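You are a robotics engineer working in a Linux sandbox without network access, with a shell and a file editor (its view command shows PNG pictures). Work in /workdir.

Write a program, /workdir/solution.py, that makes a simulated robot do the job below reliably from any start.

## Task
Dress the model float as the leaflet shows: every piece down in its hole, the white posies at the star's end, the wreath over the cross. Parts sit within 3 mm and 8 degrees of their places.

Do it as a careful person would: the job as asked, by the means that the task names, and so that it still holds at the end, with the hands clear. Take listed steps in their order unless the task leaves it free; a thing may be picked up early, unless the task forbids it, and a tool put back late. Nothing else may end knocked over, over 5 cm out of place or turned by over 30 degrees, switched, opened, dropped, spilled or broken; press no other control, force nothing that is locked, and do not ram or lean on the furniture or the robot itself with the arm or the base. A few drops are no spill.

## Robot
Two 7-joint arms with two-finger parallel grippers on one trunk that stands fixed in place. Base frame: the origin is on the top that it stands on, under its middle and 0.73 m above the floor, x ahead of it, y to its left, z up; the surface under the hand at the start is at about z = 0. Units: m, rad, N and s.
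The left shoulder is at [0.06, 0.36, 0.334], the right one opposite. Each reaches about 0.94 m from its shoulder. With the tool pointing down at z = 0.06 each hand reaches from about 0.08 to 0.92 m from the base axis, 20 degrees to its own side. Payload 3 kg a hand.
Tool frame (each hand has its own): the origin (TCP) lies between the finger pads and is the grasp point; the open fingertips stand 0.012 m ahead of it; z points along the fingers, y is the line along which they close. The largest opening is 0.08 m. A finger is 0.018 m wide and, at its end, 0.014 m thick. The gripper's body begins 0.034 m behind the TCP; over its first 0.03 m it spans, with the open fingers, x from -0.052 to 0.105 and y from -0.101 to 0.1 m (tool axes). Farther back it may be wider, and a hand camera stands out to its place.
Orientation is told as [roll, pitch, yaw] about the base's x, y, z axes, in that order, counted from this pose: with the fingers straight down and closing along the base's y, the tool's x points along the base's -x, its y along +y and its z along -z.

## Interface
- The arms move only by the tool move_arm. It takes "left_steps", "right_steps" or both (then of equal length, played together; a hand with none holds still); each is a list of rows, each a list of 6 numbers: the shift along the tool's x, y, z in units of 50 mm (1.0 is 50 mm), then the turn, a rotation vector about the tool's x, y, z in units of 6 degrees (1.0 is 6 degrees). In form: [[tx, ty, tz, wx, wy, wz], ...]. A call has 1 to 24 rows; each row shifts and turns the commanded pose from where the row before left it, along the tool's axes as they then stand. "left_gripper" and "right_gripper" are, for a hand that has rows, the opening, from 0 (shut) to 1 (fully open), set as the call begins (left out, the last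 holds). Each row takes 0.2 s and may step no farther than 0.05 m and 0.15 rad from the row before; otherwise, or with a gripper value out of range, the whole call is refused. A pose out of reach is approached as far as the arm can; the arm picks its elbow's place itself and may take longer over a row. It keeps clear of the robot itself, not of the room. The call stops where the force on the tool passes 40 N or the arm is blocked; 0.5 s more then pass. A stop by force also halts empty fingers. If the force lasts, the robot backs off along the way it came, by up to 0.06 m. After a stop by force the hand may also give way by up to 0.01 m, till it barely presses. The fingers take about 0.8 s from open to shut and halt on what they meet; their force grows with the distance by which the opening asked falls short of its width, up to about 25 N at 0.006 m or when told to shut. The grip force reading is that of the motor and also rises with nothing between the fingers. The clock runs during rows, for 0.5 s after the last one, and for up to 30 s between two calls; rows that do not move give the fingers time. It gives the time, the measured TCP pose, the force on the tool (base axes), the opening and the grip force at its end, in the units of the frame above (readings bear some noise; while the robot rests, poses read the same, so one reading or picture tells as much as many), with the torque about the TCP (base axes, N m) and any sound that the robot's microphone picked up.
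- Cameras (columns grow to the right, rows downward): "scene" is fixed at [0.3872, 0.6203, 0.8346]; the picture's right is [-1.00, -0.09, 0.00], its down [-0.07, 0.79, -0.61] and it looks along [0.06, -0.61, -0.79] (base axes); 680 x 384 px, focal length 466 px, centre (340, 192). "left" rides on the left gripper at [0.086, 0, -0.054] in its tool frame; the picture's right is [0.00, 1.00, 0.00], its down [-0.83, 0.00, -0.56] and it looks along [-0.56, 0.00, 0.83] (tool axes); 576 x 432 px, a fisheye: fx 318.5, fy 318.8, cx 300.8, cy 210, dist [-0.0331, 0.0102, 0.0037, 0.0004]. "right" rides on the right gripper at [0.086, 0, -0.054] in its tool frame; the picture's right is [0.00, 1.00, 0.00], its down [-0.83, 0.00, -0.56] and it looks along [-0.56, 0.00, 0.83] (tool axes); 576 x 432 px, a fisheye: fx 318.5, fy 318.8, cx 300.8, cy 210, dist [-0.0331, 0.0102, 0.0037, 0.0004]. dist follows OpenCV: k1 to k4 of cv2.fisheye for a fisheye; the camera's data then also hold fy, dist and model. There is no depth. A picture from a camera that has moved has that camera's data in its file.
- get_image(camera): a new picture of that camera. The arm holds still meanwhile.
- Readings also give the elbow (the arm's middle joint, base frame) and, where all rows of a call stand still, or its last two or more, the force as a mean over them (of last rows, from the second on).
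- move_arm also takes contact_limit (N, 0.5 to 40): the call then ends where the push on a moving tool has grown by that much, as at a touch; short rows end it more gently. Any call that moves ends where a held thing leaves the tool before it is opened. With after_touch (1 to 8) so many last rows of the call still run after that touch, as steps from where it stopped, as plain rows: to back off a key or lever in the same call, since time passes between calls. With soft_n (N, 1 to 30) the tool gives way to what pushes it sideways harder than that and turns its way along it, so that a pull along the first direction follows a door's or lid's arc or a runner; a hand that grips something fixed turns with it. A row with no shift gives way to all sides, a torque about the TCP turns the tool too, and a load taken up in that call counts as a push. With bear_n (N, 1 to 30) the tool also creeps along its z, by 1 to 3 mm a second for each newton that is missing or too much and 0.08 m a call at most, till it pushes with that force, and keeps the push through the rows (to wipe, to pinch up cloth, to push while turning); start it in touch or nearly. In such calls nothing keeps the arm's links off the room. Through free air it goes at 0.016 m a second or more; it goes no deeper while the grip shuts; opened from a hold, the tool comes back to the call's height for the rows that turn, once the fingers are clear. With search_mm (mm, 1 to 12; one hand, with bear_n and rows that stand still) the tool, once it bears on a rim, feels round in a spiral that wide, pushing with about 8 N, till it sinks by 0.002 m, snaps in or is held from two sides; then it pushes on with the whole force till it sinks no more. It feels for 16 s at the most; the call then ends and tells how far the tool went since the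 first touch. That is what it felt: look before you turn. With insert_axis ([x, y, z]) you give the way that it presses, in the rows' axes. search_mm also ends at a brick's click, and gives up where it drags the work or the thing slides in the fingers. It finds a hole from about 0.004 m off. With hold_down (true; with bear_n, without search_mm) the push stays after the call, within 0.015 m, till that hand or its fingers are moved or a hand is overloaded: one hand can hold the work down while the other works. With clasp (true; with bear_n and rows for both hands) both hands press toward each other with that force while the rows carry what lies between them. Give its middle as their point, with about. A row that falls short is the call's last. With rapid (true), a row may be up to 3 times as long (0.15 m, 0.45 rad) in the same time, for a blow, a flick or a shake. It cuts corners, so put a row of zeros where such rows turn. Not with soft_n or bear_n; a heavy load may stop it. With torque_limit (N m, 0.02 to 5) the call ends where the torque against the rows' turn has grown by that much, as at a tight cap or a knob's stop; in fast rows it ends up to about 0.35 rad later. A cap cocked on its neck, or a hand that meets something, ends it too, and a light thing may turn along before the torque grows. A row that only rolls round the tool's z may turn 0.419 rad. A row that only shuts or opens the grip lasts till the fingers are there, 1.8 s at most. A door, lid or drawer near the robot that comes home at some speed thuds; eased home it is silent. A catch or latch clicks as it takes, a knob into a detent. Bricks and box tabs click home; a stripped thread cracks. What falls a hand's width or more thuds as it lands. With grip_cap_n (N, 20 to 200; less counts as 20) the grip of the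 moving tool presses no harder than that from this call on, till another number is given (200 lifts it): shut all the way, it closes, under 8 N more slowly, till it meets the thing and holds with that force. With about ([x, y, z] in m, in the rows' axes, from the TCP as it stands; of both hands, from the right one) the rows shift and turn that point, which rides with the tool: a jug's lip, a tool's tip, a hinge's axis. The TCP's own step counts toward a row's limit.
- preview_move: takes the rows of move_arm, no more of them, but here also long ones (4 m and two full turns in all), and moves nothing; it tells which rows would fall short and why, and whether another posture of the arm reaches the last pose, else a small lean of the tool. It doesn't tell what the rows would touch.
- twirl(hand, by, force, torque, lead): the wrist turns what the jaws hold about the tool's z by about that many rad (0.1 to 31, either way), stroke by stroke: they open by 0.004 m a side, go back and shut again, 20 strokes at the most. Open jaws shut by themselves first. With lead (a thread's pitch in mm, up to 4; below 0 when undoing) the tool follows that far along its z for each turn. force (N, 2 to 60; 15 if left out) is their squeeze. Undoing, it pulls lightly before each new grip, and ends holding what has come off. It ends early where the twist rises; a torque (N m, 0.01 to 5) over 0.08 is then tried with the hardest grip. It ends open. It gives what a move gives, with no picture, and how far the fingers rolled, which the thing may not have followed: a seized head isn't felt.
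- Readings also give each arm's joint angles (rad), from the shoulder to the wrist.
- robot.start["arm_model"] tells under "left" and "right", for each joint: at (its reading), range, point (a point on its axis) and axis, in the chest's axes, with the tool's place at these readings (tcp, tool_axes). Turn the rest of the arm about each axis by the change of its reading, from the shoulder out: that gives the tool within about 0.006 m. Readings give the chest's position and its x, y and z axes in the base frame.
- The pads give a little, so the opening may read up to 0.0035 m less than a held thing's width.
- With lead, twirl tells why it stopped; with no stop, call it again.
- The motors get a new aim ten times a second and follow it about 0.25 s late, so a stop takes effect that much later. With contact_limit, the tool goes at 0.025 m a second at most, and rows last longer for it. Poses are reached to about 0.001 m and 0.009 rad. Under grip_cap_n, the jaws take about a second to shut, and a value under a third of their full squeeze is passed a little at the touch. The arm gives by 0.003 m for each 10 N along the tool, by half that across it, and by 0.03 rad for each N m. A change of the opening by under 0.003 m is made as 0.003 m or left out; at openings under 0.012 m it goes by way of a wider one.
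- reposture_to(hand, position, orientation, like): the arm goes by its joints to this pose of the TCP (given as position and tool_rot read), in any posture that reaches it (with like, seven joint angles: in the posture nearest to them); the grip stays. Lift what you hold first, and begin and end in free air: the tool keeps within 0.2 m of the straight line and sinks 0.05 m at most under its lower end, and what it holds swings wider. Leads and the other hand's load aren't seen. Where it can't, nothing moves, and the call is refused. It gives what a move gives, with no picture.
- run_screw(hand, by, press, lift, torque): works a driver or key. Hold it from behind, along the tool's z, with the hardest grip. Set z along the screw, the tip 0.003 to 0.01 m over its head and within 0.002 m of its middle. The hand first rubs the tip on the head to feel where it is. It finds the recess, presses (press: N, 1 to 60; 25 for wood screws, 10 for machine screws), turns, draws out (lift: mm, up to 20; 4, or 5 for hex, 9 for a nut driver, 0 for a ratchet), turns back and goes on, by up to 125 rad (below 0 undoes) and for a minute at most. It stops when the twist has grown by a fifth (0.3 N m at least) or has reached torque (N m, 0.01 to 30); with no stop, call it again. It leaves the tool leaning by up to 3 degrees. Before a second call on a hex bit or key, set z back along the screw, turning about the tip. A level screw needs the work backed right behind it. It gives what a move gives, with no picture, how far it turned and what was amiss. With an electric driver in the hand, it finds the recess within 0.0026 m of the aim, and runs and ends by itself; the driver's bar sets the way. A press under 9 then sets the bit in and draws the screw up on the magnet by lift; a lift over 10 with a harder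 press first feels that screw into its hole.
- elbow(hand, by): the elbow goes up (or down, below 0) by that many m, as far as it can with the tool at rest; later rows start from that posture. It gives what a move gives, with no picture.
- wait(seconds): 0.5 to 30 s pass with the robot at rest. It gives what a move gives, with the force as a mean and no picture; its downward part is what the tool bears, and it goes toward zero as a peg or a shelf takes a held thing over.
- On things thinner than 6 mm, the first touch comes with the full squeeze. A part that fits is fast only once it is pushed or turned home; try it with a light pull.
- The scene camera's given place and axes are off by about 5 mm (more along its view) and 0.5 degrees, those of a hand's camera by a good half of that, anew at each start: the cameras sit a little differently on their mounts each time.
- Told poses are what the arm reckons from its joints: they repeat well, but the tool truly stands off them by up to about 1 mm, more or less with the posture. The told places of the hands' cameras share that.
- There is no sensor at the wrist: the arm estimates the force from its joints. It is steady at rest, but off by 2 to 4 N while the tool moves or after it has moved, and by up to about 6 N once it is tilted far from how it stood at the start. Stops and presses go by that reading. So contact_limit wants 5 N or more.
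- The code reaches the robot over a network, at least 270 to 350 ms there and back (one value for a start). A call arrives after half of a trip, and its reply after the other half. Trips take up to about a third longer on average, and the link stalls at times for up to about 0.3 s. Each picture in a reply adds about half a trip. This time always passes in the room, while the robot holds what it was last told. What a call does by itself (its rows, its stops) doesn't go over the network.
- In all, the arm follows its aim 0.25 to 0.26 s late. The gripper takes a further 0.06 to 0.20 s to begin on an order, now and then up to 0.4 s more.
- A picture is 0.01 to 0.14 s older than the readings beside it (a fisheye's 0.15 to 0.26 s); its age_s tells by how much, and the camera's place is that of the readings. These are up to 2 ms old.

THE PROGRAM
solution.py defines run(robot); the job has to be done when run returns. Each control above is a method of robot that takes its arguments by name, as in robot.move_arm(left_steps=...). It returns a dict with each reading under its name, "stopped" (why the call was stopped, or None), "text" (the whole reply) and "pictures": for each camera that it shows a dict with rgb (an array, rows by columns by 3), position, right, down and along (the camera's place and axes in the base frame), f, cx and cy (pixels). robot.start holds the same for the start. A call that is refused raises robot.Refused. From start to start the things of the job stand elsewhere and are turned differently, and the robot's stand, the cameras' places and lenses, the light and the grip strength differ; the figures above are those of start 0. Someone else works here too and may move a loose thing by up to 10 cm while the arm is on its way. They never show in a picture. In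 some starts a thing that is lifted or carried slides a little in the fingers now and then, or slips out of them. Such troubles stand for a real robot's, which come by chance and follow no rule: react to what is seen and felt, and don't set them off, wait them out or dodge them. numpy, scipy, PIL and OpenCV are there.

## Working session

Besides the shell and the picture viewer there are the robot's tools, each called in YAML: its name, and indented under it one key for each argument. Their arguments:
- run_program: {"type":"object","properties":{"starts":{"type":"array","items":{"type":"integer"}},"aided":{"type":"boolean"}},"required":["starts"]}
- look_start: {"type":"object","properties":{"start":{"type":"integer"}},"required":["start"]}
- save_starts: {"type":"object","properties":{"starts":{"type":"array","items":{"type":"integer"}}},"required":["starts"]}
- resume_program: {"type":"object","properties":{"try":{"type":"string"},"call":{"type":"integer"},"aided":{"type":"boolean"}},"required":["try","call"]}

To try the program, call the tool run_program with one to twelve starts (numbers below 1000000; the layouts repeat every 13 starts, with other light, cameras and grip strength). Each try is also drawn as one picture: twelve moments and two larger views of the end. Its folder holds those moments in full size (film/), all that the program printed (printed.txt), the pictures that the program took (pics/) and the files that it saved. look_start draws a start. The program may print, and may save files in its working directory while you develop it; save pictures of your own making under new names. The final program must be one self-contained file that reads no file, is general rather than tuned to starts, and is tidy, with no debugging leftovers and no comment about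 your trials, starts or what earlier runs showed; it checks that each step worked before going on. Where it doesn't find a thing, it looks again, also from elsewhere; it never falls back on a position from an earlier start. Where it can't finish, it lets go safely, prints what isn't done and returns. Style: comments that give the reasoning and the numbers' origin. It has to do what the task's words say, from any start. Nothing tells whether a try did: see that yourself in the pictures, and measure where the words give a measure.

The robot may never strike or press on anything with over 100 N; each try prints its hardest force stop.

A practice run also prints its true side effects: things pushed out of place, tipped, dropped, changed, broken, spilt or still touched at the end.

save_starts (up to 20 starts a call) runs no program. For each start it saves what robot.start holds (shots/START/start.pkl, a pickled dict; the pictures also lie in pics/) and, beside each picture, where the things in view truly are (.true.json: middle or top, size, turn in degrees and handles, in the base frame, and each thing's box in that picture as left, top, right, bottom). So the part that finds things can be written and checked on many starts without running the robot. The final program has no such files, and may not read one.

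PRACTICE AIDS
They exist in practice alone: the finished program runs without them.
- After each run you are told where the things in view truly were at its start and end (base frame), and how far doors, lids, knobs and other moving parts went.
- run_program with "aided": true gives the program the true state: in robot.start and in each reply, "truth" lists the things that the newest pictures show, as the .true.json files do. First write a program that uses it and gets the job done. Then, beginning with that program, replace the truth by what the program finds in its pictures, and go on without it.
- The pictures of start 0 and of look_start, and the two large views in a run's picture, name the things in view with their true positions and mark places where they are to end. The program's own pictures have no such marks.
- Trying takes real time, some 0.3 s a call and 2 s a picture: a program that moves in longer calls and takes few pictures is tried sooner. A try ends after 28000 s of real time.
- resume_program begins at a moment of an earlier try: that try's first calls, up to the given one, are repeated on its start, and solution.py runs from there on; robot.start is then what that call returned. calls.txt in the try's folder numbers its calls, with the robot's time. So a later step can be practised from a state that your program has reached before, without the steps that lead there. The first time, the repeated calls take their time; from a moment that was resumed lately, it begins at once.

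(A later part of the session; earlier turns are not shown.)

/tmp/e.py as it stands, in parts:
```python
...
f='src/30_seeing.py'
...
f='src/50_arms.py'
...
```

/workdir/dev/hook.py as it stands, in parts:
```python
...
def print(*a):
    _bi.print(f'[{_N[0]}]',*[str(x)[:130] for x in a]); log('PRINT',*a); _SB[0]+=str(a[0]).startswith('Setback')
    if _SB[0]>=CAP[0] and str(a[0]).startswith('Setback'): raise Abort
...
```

View /workdir/pics/a.png

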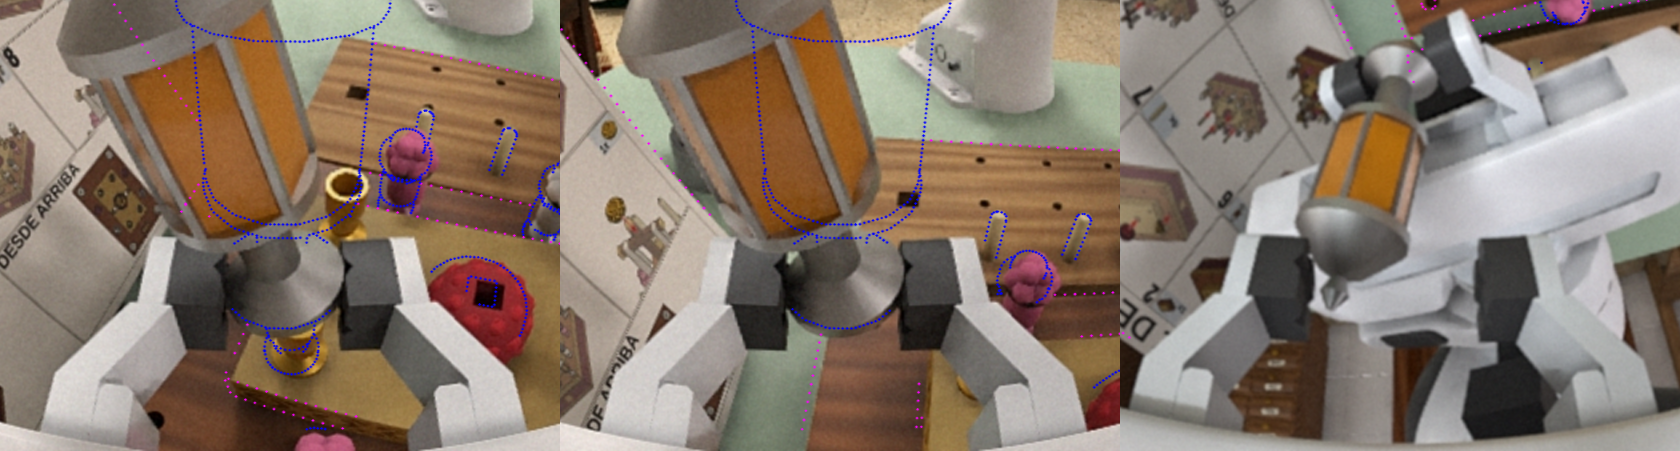

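```bash
cd /workdir; for s in 028_start105 028_start106 029_start111 029_start114 029_start115; do echo $s; grep -n "wait" runs/$s/calls.txt | head; done; cat runs/029_start115/pics/$(ls runs/029_start115/pics | grep json | head -1) | head -c 600; echo; sed -n 100,112p runs/029_start115/calls.txt
```

```text
028_start105
146:146 271.6 s wait
328:328 580.6 s wait
028_start106
029_start111
362:362 565.5 s wait
029_start114
326:326 566.8 s wait
029_start115
{"position": [0.5664, 0.2378, 0.3542], "right": [0.0006, 1.0, 0.0013], "down": [0.8277, -0.0013, 0.5612], "along": [0.5612, 0.0008, -0.8277], "f": 318.5, "cx": 300.8, "cy": 210.0, "fy": 318.8, "dist": [-0.0331, 0.0102, 0.0037, 0.0004], "model": "fisheye", "age_s": 0.184}
100 206.7 s move_arm
101 210.4 s reposture_to
102 210.8 s get_image
103 212.0 s preview_move
104 213.9 s move_arm
105 214.3 s get_image
106 214.9 s preview_move
107 216.6 s move_arm
108 216.9 s get_image
109 217.6 s preview_move
110 219.9 s move_arm
111 220.3 s get_image
112 221.7 s move_arm
```

```bash
cd /workdir; cat > dev/near.py <<'E'
import sys,glob,cv2,numpy as np
def pics(run):
    calls=[l.split() for l in open(f'runs/{run}/calls.txt')]
    fs=sorted(glob.glob(f'runs/{run}/pics/*.png'),key=lambda f:int(f.split('/')[-1].split('_')[0]))
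    g=[c for c in calls if c[3]=='get_image']
    return g,[f for f in fs if not f.split('/')[-1].startswith('000')]
ims=[]
for a in sys.argv[1:]:
    run,call,b,n=a.split(':'); g,fs=pics(run); print(run,len(g),len(fs))
    k=sum(int(c[0])<int(call) for c in g); off=len(fs)-len(g)
    for i in range(k-int(b),k+int(n)):
        im=cv2.resize(cv2.imread(fs[i+off]),None,fx=.68,fy=.68); cv2.putText(im,f"{run[-3:]} c{g[i][0]} {g[i][1]}s {fs[i+off].split('_')[-1][0]}",(5,20),0,.6,(0,255,255),2); ims.append(im)
cols=4;H,W=ims[0].shape[:2]
o=np.zeros((H*((len(ims)+cols-1)//cols),W*cols,3),np.uint8)
for k,i in enumerate(ims): o[H*(k//cols):H*(k//cols)+H,W*(k%cols):W*(k%cols)+W]=i
cv2.imwrite('pics/a.png',o)
E
python dev/near.py 028_start105:146:3:1 028_start105:328:3:1 029_start111:362:3:1 029_start114:326:3:1; sed -n 140,147p runs/028_start105/calls.txt | tr '\n' ';'; echo; sed -n 322,329p runs/028_start105/calls.txt| tr '\n' ';'; echo;  sed -n 356,363p runs/029_start111/calls.txt| tr '\n' ';'; echo; sed -n 320,327p runs/029_start114/calls.txt| tr '\n' ';'
```

```text
028_start105 291 291
028_start105 291 291
029_start111 213 213
029_start114 280 280
140 262.8 s move_arm;141 263.1 s get_image;142 263.7 s preview_move;143 266.7 s move_arm;144 268.2 s move_arm;145 269.8 s move_arm;146 271.6 s wait;147 272.0 s get_image;
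322 572.8 s move_arm;323 574.0 s move_arm;324 576.0 s move_arm;325 576.3 s get_image;326 577.3 s preview_move;327 578.7 s move_arm;328 580.6 s wait;329 581.1 s preview_move;
356 553.4 s move_arm;357 555.5 s move_arm;358 555.9 s get_image;359 557.1 s preview_move;360 558.8 s move_arm;361 563.6 s reposture_to;362 565.5 s wait;363 565.9 s preview_move;
320 558.8 s move_arm;321 560.3 s move_arm;322 562.2 s move_arm;323 562.6 s get_image;324 564.2 s preview_move;325 565.0 s move_arm;326 566.8 s wait;327 567.3 s preview_move;
```

View /workdir/pics/a.png

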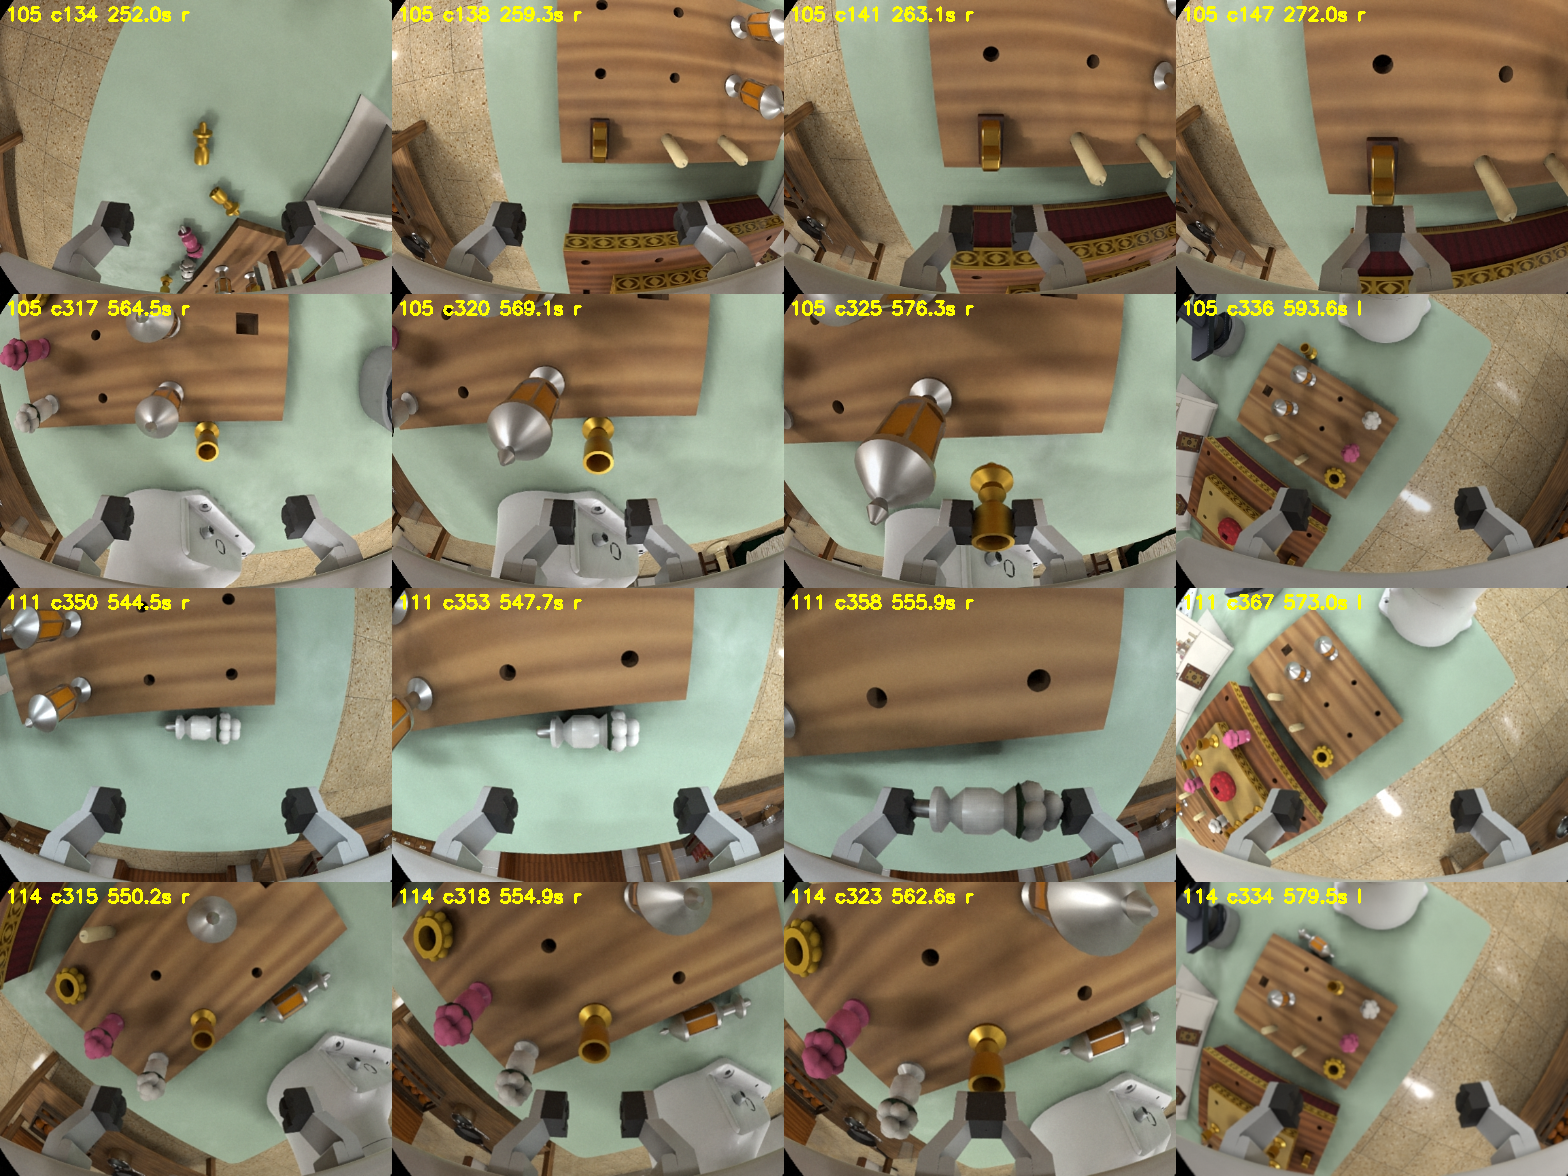

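run_program:
  starts: [2003,3517,4242,5810,7771,9104,12345,20266,31419,46808]

```text
start 2003: the program ran to its end; ended at 1298 s after 811 calls; force stops 0; side effects: none; picture: runs/030_start2003/film.png
truly, at the start (base frame, m): model float middle [0.406, -0.005, 0.054], turned 134.0 degrees; white posy middle [0.685, -0.256, 0.013], turned -24.0 degrees; pink posy middle [0.649, -0.331, 0.013], turned -177.0 degrees; brass knocker middle [0.629, -0.068, 0.029], turned 135.0 degrees; gilt candlestick middle [0.572, -0.386, 0.011], turned 26.0 degrees; gilt candlestick middle [0.738, -0.237, 0.026], turned -144.0 degrees; little taper middle [0.581, -0.116, 0.037], turned 135.0 degrees; little lantern middle [0.621, -0.252, 0.054], turned 135.0 degrees; little lantern middle [0.577, -0.208, 0.054], turned 135.0 degrees; little taper middle [0.533, -0.164, 0.037], turned 135.0 degrees; wooden cross middle [0.529, -0.256, 0.076], turned 135.0 degrees; yellow wreath middle [0.356, 0.205, 0.027], turned 135.0 degrees; pink posy middle [0.313, 0.249, 0.044], turned 135.0 degrees; white posy middle [0.269, 0.293, 0.044], turned 135.0 degrees; little taper middle [0.308, 0.157, 0.037], turned 135.0 degrees; little taper middle [0.26, 0.109, 0.037], turned 135.0 degrees
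truly, at the end (base frame, m): model float middle [0.406, -0.005, 0.054], turned 134.0 degrees; white posy middle [0.381, 0.086, 0.104], turned 18.0 degrees; pink posy middle [0.316, 0.022, 0.104], turned 118.0 degrees; brass knocker middle [0.497, 0.083, 0.089], turned 135.0 degrees; gilt candlestick middle [0.331, -0.032, 0.122], turned -154.0 degrees; gilt candlestick middle [0.481, 0.021, 0.122], turned -114.0 degrees; little taper middle [0.434, 0.069, 0.166], turned 150.0 degrees; little lantern middle [0.555, 0.025, 0.114], turned 151.0 degrees; little lantern middle [0.439, 0.142, 0.114], turned 168.0 degrees; little taper middle [0.481, 0.021, 0.166], turned 166.0 degrees; wooden cross middle [0.406, -0.005, 0.185], turned 134.0 degrees; yellow wreath middle [0.406, -0.005, 0.228], turned 122.0 degrees; pink posy middle [0.431, -0.097, 0.104], turned 94.0 degrees; white posy middle [0.497, -0.032, 0.104], turned 79.0 degrees; little taper middle [0.379, -0.08, 0.166], turned 101.0 degrees; gilt candlestick middle [0.434, 0.07, 0.122], turned 23.0 degrees
The float is dressed.

start 3517: the program ran to its end; ended at 1484 s after 895 calls; force stops 0; side effects: none; picture: runs/030_start3517/film.png
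truly, at the start (base frame, m): model float middle [0.42, 0.043, 0.054], turned 132.0 degrees; white posy middle [0.732, -0.217, 0.013], turned 134.0 degrees; pink posy middle [0.666, -0.123, 0.044], turned 138.0 degrees; brass knocker middle [0.62, -0.082, 0.029], turned 138.0 degrees; gilt candlestick middle [0.67, -0.313, 0.026], turned -131.0 degrees; gilt candlestick middle [0.696, -0.248, 0.026], turned 165.0 degrees; little taper middle [0.574, -0.132, 0.037], turned 138.0 degrees; little lantern middle [0.621, -0.266, 0.054], turned 138.0 degrees; little lantern middle [0.575, -0.224, 0.054], turned 138.0 degrees; little taper middle [0.529, -0.183, 0.037], turned 138.0 degrees; wooden cross middle [0.53, -0.275, 0.076], turned 138.0 degrees; yellow wreath middle [0.356, 0.205, 0.027], turned 135.0 degrees; pink posy middle [0.313, 0.249, 0.044], turned 135.0 degrees; white posy middle [0.269, 0.293, 0.044], turned 135.0 degrees; little taper middle [0.308, 0.157, 0.037], turned 135.0 degrees; gilt candlestick middle [0.264, 0.201, 0.034], turned 135.0 degrees
truly, at the end (base frame, m): model float middle [0.42, 0.043, 0.054], turned 132.0 degrees; white posy middle [0.399, 0.135, 0.104], turned -34.0 degrees; pink posy middle [0.441, -0.049, 0.104], turned 162.0 degrees; brass knocker middle [0.515, 0.127, 0.089], turned 132.0 degrees; gilt candlestick middle [0.451, 0.116, 0.122], turned -84.0 degrees; gilt candlestick middle [0.496, 0.065, 0.122], turned -155.0 degrees; little taper middle [0.451, 0.115, 0.166], turned 171.0 degrees; little lantern middle [0.459, 0.189, 0.114], turned -171.0 degrees; little lantern middle [0.57, 0.065, 0.114], turned 170.0 degrees; little taper middle [0.496, 0.065, 0.166], turned 167.0 degrees; wooden cross middle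 [0.419, 0.043, 0.185], turned 132.0 degrees; yellow wreath middle [0.419, 0.043, 0.228], turned 122.0 degrees; pink posy middle [0.33, 0.073, 0.104], turned 122.0 degrees; white posy middle [0.509, 0.011, 0.104], turned 88.0 degrees; little taper middle [0.389, -0.03, 0.166], turned 122.0 degrees; gilt candlestick middle [0.389, -0.03, 0.122], turned 106.0 degrees
Setback: the right hand didn't get to its aim: stopped in row 12 (right hand): the held thing left the tool; the commanded pose is now the measured one.
Setback: the right arm has no free way.
Setback: the right hand didn't get to its aim: stopped in row 3 (right hand): the held thing left the tool; the commanded pose is now the measured one.
The float is dressed.

start 4242: the program ran to its end; ended at 1082 s after 726 calls; force stops 0; side effects: none; picture: runs/030_start4242/film.png
truly, at the start (base frame, m): model float middle [0.434, 0.013, 0.054], turned 140.0 degrees; white posy middle [0.663, -0.297, 0.013], turned -63.0 degrees; pink posy middle [0.601, -0.369, 0.013], turned 38.0 degrees; brass knocker middle [0.629, -0.068, 0.029], turned 135.0 degrees; gilt candlestick middle [0.718, -0.261, 0.026], turned -135.0 degrees; gilt candlestick middle [0.765, -0.197, 0.026], turned 179.0 degrees; little taper middle [0.581, -0.116, 0.037], turned 135.0 degrees; little lantern middle [0.621, -0.252, 0.054], turned 135.0 degrees; little lantern middle [0.456, -0.161, 0.041], turned -101.0 degrees; little taper middle [0.533, -0.164, 0.037], turned 135.0 degrees; wooden cross middle [0.529, -0.256, 0.076], turned 135.0 degrees; yellow wreath middle [0.355, 0.175, 0.027], turned 136.0 degrees; pink posy middle [0.31, 0.218, 0.044], turned 136.0 degrees; white posy middle [0.26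, 0.387, 0.013], turned 139.0 degrees; little taper middle [0.308, 0.126, 0.037], turned 136.0 degrees; gilt candlestick middle [0.181, 0.261, 0.026], turned -58.0 degrees
truly, at the end (base frame, m): model float middle [0.434, 0.013, 0.054], turned 140.0 degrees; white posy middle [0.4, 0.102, 0.104], turned -77.0 degrees; pink posy middle [0.341, 0.032, 0.104], turned -26.0 degrees; brass knocker middle [0.516, 0.111, 0.089], turned 140.0 degrees; gilt candlestick middle [0.506, 0.046, 0.122], turned -103.0 degrees; gilt candlestick middle [0.455, 0.091, 0.122], turned -142.0 degrees; little taper middle [0.506, 0.046, 0.166], turned 155.0 degrees; little lantern middle [0.579, 0.056, 0.114], turned 164.0 degrees; little lantern middle [0.288, -0.03, 0.114], turned -75.0 degrees; little taper middle [0.455, 0.09, 0.166], turned -175.0 degrees; wooden cross middle [0.433, 0.013, 0.185], turned 139.0 degrees; yellow wreath middle [0.434, 0.013, 0.228], turned 147.0 degrees; pink posy middle [0.467, -0.075, 0.104], turned 91.0 degrees; white posy middle [0.527, -0.006, 0.104], turned -95.0 degrees; little taper middle [0.361, -0.019, 0.166], turned 122.0 degrees; gilt candlestick middle [0.361, -0.019, 0.122], turned -64.0 degrees
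The float is dressed.

start 5810: the program ran to its end; ended at 3762 s after 1921 calls; force stops 0; side effects: none; picture: runs/030_start5810/film.png
truly, at the start (base frame, m): model float middle [0.455, 0.01, 0.054], turned -41.0 degrees; white posy middle [0.66, -0.297, 0.013], turned 84.0 degrees; pink posy middle [0.651, -0.383, 0.013], turned 110.0 degrees; brass knocker middle [0.743, -0.083, 0.009], turned 6.0 degrees; gilt candlestick middle [0.669, -0.211, 0.034], turned 133.0 degrees; gilt candlestick middle [0.732, -0.248, 0.026], turned 132.0 degrees; little taper middle [0.585, -0.12, 0.037], turned 133.0 degrees; little lantern middle [0.619, -0.257, 0.054], turned 133.0 degrees; little lantern middle [0.577, -0.212, 0.054], turned 133.0 degrees; little taper middle [0.535, -0.166, 0.037], turned 133.0 degrees; wooden cross middle [0.527, -0.258, 0.076], turned 133.0 degrees; yellow wreath middle [0.356, 0.205, 0.027], turned 135.0 degrees; pink posy middle [0.313, 0.249, 0.044], turned 135.0 degrees; white posy middle [0.351, 0.313, 0.013], turned -79.0 degrees; little taper middle [0.308, 0.157, 0.037], turned 135.0 degrees; gilt candlestick middle [0.057, 0.185, 0.011], turned -149.0 degrees
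truly, at the end (base frame, m): model float middle [0.455, 0.01, 0.054], turned -41.0 degrees; white posy middle [0.488, -0.079, 0.104], turned -137.0 degrees; pink posy middle [0.548, -0.009, 0.104], turned -36.0 degrees; brass knocker middle [0.372, -0.085, 0.089], turned -41.0 degrees; gilt candlestick middle [0.434, -0.066, 0.122], turned 159.0 degrees; gilt candlestick middle [0.383, -0.022, 0.122], turned 169.0 degrees; little taper middle [0.383, -0.022, 0.166], turned 148.0 degrees; little lantern middle [0.476, 0.16, 0.114], turned -105.0 degrees; little lantern middle [0.309, -0.032, 0.114], turned 167.0 degrees; little taper middle [0.435, -0.066, 0.166], turned 134.0 degrees; wooden cross middle [0.455, 0.009, 0.185], turned 140.0 degrees; yellow wreath middle [0.455, 0.009, 0.228], turned 104.0 degrees; pink posy middle [0.423, 0.099, 0.104], turned 119.0 degrees; white posy middle [0.362, 0.029, 0.104], turned 153.0 degrees; little taper middle [0.529, 0.042, 0.166], turned 101.0 degrees; gilt candlestick middle [0.529, 0.042, 0.122], turned 16.0 degrees
Setback: the right hand didn't get to its aim: stopped in row 4 (right hand): the held thing left the tool; the commanded pose is now the measured one.
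Setback: the lantern isn't where it was.
Setback: the lantern can't be got at.
Setback: the lantern can't be got at.
Setback: the lantern can't be got at.
Setback: the lantern can't be got at.
Setback: the lantern can't be got at.
Setback: the lantern can't be got at.
Setback: the lantern can't be got at.
Setback: the lantern can't be got at.
Setback: the lantern can't be got at.
Setback: the lantern can't be got at.
Setback: the lantern can't be got at.
Setback: the lantern can't be got at.
Setback: the lantern can't be got at.
Setback: the lantern can't be got at.
Setback: the lantern can't be got at.
Setback: the lantern can't be got at.
Setback: the lantern can't be got at.
Setback: the lantern can't be got at.
Setback: the lantern can't be got at.
Setback: the lantern can't be got at.
Setback: the lantern can't be got at.
Setback: the lantern can't be got at.
Setback: the lantern can't be got at.
Setback: the lantern can't be got at.
Setback: the lantern can't be got at.
Setback: the lantern can't be got at.
Setback: the lantern can't be got at.
Setback: the lantern can't be got at.
Setback: the lantern can't be got at.
Setback: the lantern can't be got at.
Setback: the lantern can't be got at.
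Setback: the lantern can't be got at.
Setback: the lantern can't be got at.
Setback: the lantern can't be got at.
Setback: the lantern can't be got at.
Setback: the lantern can't be got at.
Setback: the lantern can't be got at.
Setback: the lantern can't be got at.
Setback: the lantern can't be got at.
Not in place: lantern.

start 7771: the program ran to its end; ended at 2668 s after 1522 calls; force stops 1, the hardest at 40 N; side effects: none; picture: runs/030_start7771/film.png
truly, at the start (base frame, m): model float middle [0.433, 0.01, 0.054], turned 143.0 degrees; white posy middle [0.793, -0.169, 0.013], turned 142.0 degrees; pink posy middle [0.677, -0.269, 0.013], turned 130.0 degrees; brass knocker middle [0.754, -0.06, 0.009], turned -61.0 degrees; gilt candlestick middle [0.758, -0.201, 0.026], turned -106.0 degrees; gilt candlestick middle [0.558, -0.388, 0.026], turned 104.0 degrees; little taper middle [0.581, -0.116, 0.037], turned 135.0 degrees; little lantern middle [0.621, -0.252, 0.054], turned 135.0 degrees; little lantern middle [0.462, -0.164, 0.047], turned -122.0 degrees; little taper middle [0.533, -0.164, 0.037], turned 135.0 degrees; wooden cross middle [0.529, -0.256, 0.076], turned 135.0 degrees; yellow wreath middle [0.356, 0.205, 0.027], turned 135.0 degrees; pink posy middle [0.313, 0.249, 0.044], turned 135.0 degrees; white posy middle [0.269, 0.293, 0.044], turned 135.0 degrees; little taper middle [0.308, 0.157, 0.037], turned 135.0 degrees; gilt candlestick middle [0.264, 0.201, 0.034], turned 135.0 degrees
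truly, at the end (base frame, m): model float middle [0.433, 0.01, 0.054], turned 143.0 degrees; white posy middle [0.394, 0.096, 0.104], turned -164.0 degrees; pink posy middle [0.338, 0.022, 0.104], turned -173.0 degrees; brass knocker middle [0.509, 0.112, 0.089], turned 144.0 degrees; gilt candlestick middle [0.448, 0.088, 0.122], turned -66.0 degrees; gilt candlestick middle [0.503, 0.048, 0.122], turned 156.0 degrees; little taper middle [0.503, 0.047, 0.166], turned 145.0 degrees; little lantern middle [0.574, 0.062, 0.114], turned 159.0 degrees; little lantern middle [0.291, -0.042, 0.114], turned -22.0 degrees; little taper middle [0.448, 0.088, 0.166], turned 147.0 degrees; wooden cross middle [0.432, 0.01, 0.185], turned 143.0 degrees; yellow wreath middle [0.432, 0.01, 0.228], turned 129.0 degrees; pink posy middle [0.472, -0.076, 0.104], turned 94.0 degrees; white posy middle [0.527, -0.002, 0.104], turned 111.0 degrees; little taper middle [0.417, -0.068, 0.166], turned 91.0 degrees; gilt candlestick middle [0.362, -0.027, 0.122], turned 104.0 degrees
Setback: the lantern has slipped out of the fingers.
Setback: the lantern can't be got at.
Setback: the lantern can't be got at.
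Setback: the lantern can't be got at.
Setback: the lantern can't be got at.
Setback: the lantern can't be got at.
Setback: the lantern can't be got at.
Setback: the lantern can't be got at.
Setback: the lantern can't be got at.
Setback: the lantern can't be got at.
Setback: the lantern can't be got at.
Setback: the lantern can't be got at.
Setback: the lantern can't be got at.
Setback: the lantern can't be got at.
Setback: the lantern can't be got at.
Setback: the lantern can't be got at.
Setback: the lantern can't be got at.
Setback: the lantern can't be got at.
Setback: the lantern can't be got at.
Setback: the lantern can't be got at.
Setback: the lantern can't be got at.
Setback: the taper has slipped out of the fingers.
Setback: seen from near by, the lantern can't be got at.
Setback: the lantern can't be got at.
The float is dressed.

start 9104: the program ran to its end; ended at 1449 s after 906 calls; force stops 0; side effects: none; picture: runs/030_start9104/film.png
truly, at the start (base frame, m): model float middle [0.434, 0.013, 0.054], turned 140.0 degrees; white posy middle [0.663, -0.297, 0.013], turned -63.0 degrees; pink posy middle [0.601, -0.369, 0.013], turned 38.0 degrees; brass knocker middle [0.629, -0.068, 0.029], turned 135.0 degrees; gilt candlestick middle [0.718, -0.261, 0.026], turned -135.0 degrees; gilt candlestick middle [0.765, -0.197, 0.026], turned 179.0 degrees; little taper middle [0.581, -0.116, 0.037], turned 135.0 degrees; little lantern middle [0.621, -0.252, 0.054], turned 135.0 degrees; little lantern middle [0.456, -0.161, 0.041], turned -101.0 degrees; little taper middle [0.533, -0.164, 0.037], turned 135.0 degrees; wooden cross middle [0.529, -0.256, 0.076], turned 135.0 degrees; yellow wreath middle [0.355, 0.175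, 0.027], turned 136.0 degrees; pink posy middle [0.31, 0.218, 0.044], turned 136.0 degrees; white posy middle [0.26, 0.387, 0.013], turned 139.0 degrees; little taper middle [0.308, 0.126, 0.037], turned 136.0 degrees; gilt candlestick middle [0.181, 0.261, 0.026], turned -58.0 degrees
truly, at the end (base frame, m): model float middle [0.434, 0.013, 0.054], turned 140.0 degrees; white posy middle [0.4, 0.102, 0.104], turned -126.0 degrees; pink posy middle [0.341, 0.032, 0.104], turned -27.0 degrees; brass knocker middle [0.516, 0.11, 0.089], turned 140.0 degrees; gilt candlestick middle [0.506, 0.046, 0.122], turned -101.0 degrees; gilt candlestick middle [0.454, 0.09, 0.122], turned -144.0 degrees; little taper middle [0.454, 0.09, 0.166], turned 149.0 degrees; little lantern middle [0.579, 0.056, 0.114], turned 158.0 degrees; little lantern middle [0.288, -0.029, 0.114], turned -85.0 degrees; little taper middle [0.507, 0.046, 0.166], turned 147.0 degrees; wooden cross middle [0.434, 0.014, 0.185], turned 140.0 degrees; yellow wreath middle [0.435, 0.013, 0.228], turned 140.0 degrees; pink posy middle [0.467, -0.075, 0.104], turned 90.0 degrees; white posy middle [0.527, -0.006, 0.104], turned -99.0 degrees; little taper middle [0.361, -0.019, 0.166], turned 115.0 degrees; gilt candlestick middle [0.361, -0.019, 0.122], turned -63.0 degrees
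Setback: the taper has slipped out of the fingers.
Setback: the wreath isn't where it was.
The float is dressed.

start 12345: the program ran to its end; ended at 1401 s after 857 calls; force stops 0; side effects: none; picture: runs/030_start12345/film.png
truly, at the start (base frame, m): model float middle [0.422, -0.003, 0.054], turned -50.0 degrees; white posy middle [0.75, -0.22, 0.013], turned 54.0 degrees; pink posy middle [0.654, -0.295, 0.019], turned 52.0 degrees; brass knocker middle [0.556, -0.053, 0.009], turned 40.0 degrees; gilt candlestick middle [0.73, -0.236, 0.026], turned 95.0 degrees; gilt candlestick middle [0.684, -0.257, 0.026], turned 163.0 degrees; little taper middle [0.581, -0.116, 0.037], turned 135.0 degrees; little lantern middle [0.621, -0.252, 0.054], turned 135.0 degrees; little lantern middle [0.577, -0.208, 0.054], turned 135.0 degrees; little taper middle [0.533, -0.164, 0.037], turned 135.0 degrees; wooden cross middle [0.529, -0.256, 0.076], turned 135.0 degrees; yellow wreath middle [0.356, 0.205, 0.027], turned 135.0 degrees; pink posy middle [0.313, 0.249, 0.044], turned 135.0 degrees; white posy middle [0.269, 0.293, 0.044], turned 135.0 degrees; little taper middle [0.308, 0.157, 0.037], turned 135.0 degrees; gilt candlestick middle [0.264, 0.201, 0.034], turned 135.0 degrees
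truly, at the end (base frame, m): model float middle [0.422, -0.003, 0.054], turned -50.0 degrees; white posy middle [0.439, -0.097, 0.104], turned -67.0 degrees; pink posy middle [0.51, -0.038, 0.104], turned -59.0 degrees; brass knocker middle [0.324, -0.084, 0.089], turned 129.0 degrees; gilt candlestick middle [0.345, -0.023, 0.122], turned 132.0 degrees; gilt candlestick middle [0.388, -0.075, 0.122], turned -172.0 degrees; little taper middle [0.345, -0.023, 0.166], turned 161.0 degrees; little lantern middle [0.271, -0.02, 0.114], turned 178.0 degrees; little lantern middle [0.376, -0.148, 0.114], turned 157.0 degrees; little taper middle [0.388, -0.075, 0.166], turned 148.0 degrees; wooden cross middle [0.422, -0.003, 0.185], turned 130.0 degrees; yellow wreath middle [0.422, -0.002, 0.228], turned 110.0 degrees; pink posy middle [0.404, 0.09, 0.104], turned 124.0 degrees; white posy middle [0.333, 0.031, 0.104], turned 119.0 degrees; little taper middle [0.5, 0.016, 0.166], turned 99.0 degrees; gilt candlestick middle [0.456, 0.069, 0.122], turned 108.0 degrees
Setback: the hand met something on its way to the mound.
Setback: the lantern doesn't go into its place.
The float is dressed.

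start 20266: the program ran to its end; ended at 1404 s after 865 calls; force stops 0; side effects: none; picture: runs/030_start20266/film.png
truly, at the start (base frame, m): model float middle [0.455, 0.01, 0.054], turned -41.0 degrees; white posy middle [0.66, -0.297, 0.013], turned 84.0 degrees; pink posy middle [0.651, -0.383, 0.013], turned 110.0 degrees; brass knocker middle [0.743, -0.083, 0.009], turned 6.0 degrees; gilt candlestick middle [0.669, -0.211, 0.034], turned 133.0 degrees; gilt candlestick middle [0.732, -0.248, 0.026], turned 132.0 degrees; little taper middle [0.585, -0.12, 0.037], turned 133.0 degrees; little lantern middle [0.619, -0.257, 0.054], turned 133.0 degrees; little lantern middle [0.577, -0.212, 0.054], turned 133.0 degrees; little taper middle [0.535, -0.166, 0.037], turned 133.0 degrees; wooden cross middle [0.527, -0.258, 0.076], turned 133.0 degrees; yellow wreath middle [0.356, 0.205, 0.027], turned 135.0 degrees; pink posy middle [0.313, 0.249, 0.044], turned 135.0 degrees; white posy middle [0.351, 0.313, 0.013], turned -79.0 degrees; little taper middle [0.308, 0.157, 0.037], turned 135.0 degrees; gilt candlestick middle [0.057, 0.185, 0.011], turned -149.0 degrees
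truly, at the end (base frame, m): model float middle [0.455, 0.01, 0.054], turned -41.0 degrees; white posy middle [0.488, -0.079, 0.104], turned -138.0 degrees; pink posy middle [0.548, -0.01, 0.104], turned -37.0 degrees; brass knocker middle [0.373, -0.086, 0.089], turned -41.0 degrees; gilt candlestick middle [0.434, -0.067, 0.122], turned 154.0 degrees; gilt candlestick middle [0.382, -0.022, 0.122], turned 166.0 degrees; little taper middle [0.382, -0.023, 0.166], turned 139.0 degrees; little lantern middle [0.31, -0.031, 0.114], turned 171.0 degrees; little lantern middle [0.435, -0.14, 0.114], turned 148.0 degrees; little taper middle [0.529, 0.042, 0.166], turned 140.0 degrees; wooden cross middle [0.455, 0.009, 0.185], turned 140.0 degrees; yellow wreath middle [0.456, 0.01, 0.228], turned 111.0 degrees; pink posy middle [0.423, 0.098, 0.104], turned 119.0 degrees; white posy middle [0.362, 0.029, 0.104], turned 153.0 degrees; little taper middle [0.477, 0.088, 0.166], turned 112.0 degrees; gilt candlestick middle [0.529, 0.042, 0.122], turned -21.0 degrees
The float is dressed.

start 31419: the program ran to its end; ended at 1561 s after 989 calls; force stops 0; side effects: none; picture: runs/030_start31419/film.png
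truly, at the start (base frame, m): model float middle [0.413, -0.017, 0.054], turned 124.0 degrees; white posy middle [0.715, -0.149, 0.044], turned 136.0 degrees; pink posy middle [0.67, -0.106, 0.044], turned 136.0 degrees; brass knocker middle [0.709, -0.036, 0.009], turned 112.0 degrees; gilt candlestick middle [0.65, -0.311, 0.026], turned 138.0 degrees; gilt candlestick middle [0.609, -0.355, 0.026], turned -13.0 degrees; little taper middle [0.578, -0.113, 0.037], turned 136.0 degrees; little lantern middle [0.621, -0.247, 0.054], turned 136.0 degrees; little lantern middle [0.576, -0.205, 0.054], turned 136.0 degrees; little taper middle [0.531, -0.162, 0.037], turned 136.0 degrees; wooden cross middle [0.529, -0.254, 0.076], turned 136.0 degrees; yellow wreath middle [0.347, 0.176, 0.027], turned 134.0 degrees; pink posy middle [0.341, 0.324, 0.013], turned -11.0 degrees; white posy middle [0.26, 0.265, 0.044], turned 134.0 degrees; little taper middle [0.298, 0.129, 0.037], turned 134.0 degrees; gilt candlestick middle [0.255, 0.173, 0.034], turned 134.0 degrees
truly, at the end (base frame, m): model float middle [0.486, 0.032, 0.054], turned 124.0 degrees; white posy middle [0.571, -0.011, 0.104], turned 146.0 degrees; pink posy middle [0.495, -0.063, 0.104], turned 145.0 degrees; brass knocker middle [0.591, 0.104, 0.089], turned -56.0 degrees; gilt candlestick middle [0.526, 0.101, 0.122], turned 168.0 degrees; gilt candlestick middle [0.565, 0.045, 0.122], turned 18.0 degrees; little taper middle [0.565, 0.045, 0.166], turned 143.0 degrees; little lantern middle [0.637, 0.035, 0.114], turned 169.0 degrees; little lantern middle [0.544, 0.171, 0.114], turned 162.0 degrees; little taper middle [0.408, 0.019, 0.166], turned 148.0 degrees; wooden cross middle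 [0.485, 0.032, 0.185], turned 124.0 degrees; yellow wreath middle [0.485, 0.031, 0.228], turned 119.0 degrees; pink posy middle [0.401, 0.073, 0.104], turned 108.0 degrees; white posy middle [0.478, 0.126, 0.104], turned 106.0 degrees; little taper middle [0.446, -0.037, 0.166], turned 102.0 degrees; gilt candlestick middle [0.446, -0.037, 0.122], turned 84.0 degrees
Setback: the float isn't where it was.
Setback: the right hand can't reach its aim.
Setback: the candlestick isn't where the right hand should hold it.
Setback: the candlestick didn't stay in its place.
Setback: the candlestick isn't where it was.
The float is dressed.

start 46808: the program ran to its end; ended at 1607 s after 972 calls; force stops 0; side effects: none; picture: runs/030_start46808/film.png
truly, at the start (base frame, m): model float middle [0.422, -0.003, 0.054], turned -50.0 degrees; white posy middle [0.75, -0.22, 0.013], turned 54.0 degrees; pink posy middle [0.654, -0.295, 0.019], turned 52.0 degrees; brass knocker middle [0.556, -0.053, 0.009], turned 40.0 degrees; gilt candlestick middle [0.73, -0.236, 0.026], turned 95.0 degrees; gilt candlestick middle [0.684, -0.257, 0.026], turned 163.0 degrees; little taper middle [0.581, -0.116, 0.037], turned 135.0 degrees; little lantern middle [0.621, -0.252, 0.054], turned 135.0 degrees; little lantern middle [0.577, -0.208, 0.054], turned 135.0 degrees; little taper middle [0.533, -0.164, 0.037], turned 135.0 degrees; wooden cross middle [0.529, -0.256, 0.076], turned 135.0 degrees; yellow wreath middle [0.356, 0.205, 0.027], turned 135.0 degrees; pink posy middle [0.313, 0.249, 0.044], turned 135.0 degrees; white posy middle [0.269, 0.293, 0.044], turned 135.0 degrees; little taper middle [0.308, 0.157, 0.037], turned 135.0 degrees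; gilt candlestick middle [0.264, 0.201, 0.034], turned 135.0 degrees
truly, at the end (base frame, m): model float middle [0.422, -0.003, 0.054], turned -50.0 degrees; white posy middle [0.439, -0.098, 0.104], turned -67.0 degrees; pink posy middle [0.51, -0.038, 0.104], turned 149.0 degrees; brass knocker middle [0.324, -0.085, 0.089], turned -51.0 degrees; gilt candlestick middle [0.344, -0.023, 0.122], turned 135.0 degrees; gilt candlestick middle [0.388, -0.075, 0.122], turned -155.0 degrees; little taper middle [0.388, -0.075, 0.166], turned 162.0 degrees; little lantern middle [0.27, -0.02, 0.114], turned -171.0 degrees; little lantern middle [0.376, -0.148, 0.114], turned 149.0 degrees; little taper middle [0.344, -0.023, 0.166], turned 157.0 degrees; wooden cross middle [0.421, -0.004, 0.185], turned 130.0 degrees; yellow wreath middle [0.422, -0.003, 0.228], turned 118.0 degrees; pink posy middle [0.404, 0.09, 0.104], turned 120.0 degrees; white posy middle [0.334, 0.031, 0.104], turned 128.0 degrees; little taper middle [0.499, 0.016, 0.166], turned 99.0 degrees; gilt candlestick middle [0.456, 0.069, 0.122], turned 107.0 degrees
Setback: the hand met something on its way to the mound.
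Setback: the mound doesn't go into its place.
Setback: the right hand didn't get to its aim: stopped (right hand): the held thing left the tool; the commanded pose is now the measured one.
Setback: the taper doesn't go into its place.
Setback: the taper doesn't go into its place.
The float is dressed.
```

```bash
cd /workdir
for s in 5810 7771; do grep -n "wait" runs/030_start$s/calls.txt | tr '\n' ';'; echo; done; python dev/near.py 030_start5810:$(grep wait runs/030_start5810/calls.txt | head -1 | cut -d' ' -f1):2:22
```

```text
499:499 847.7 s wait;
1178:1178 2103.6 s wait;
030_start5810 544 544
```

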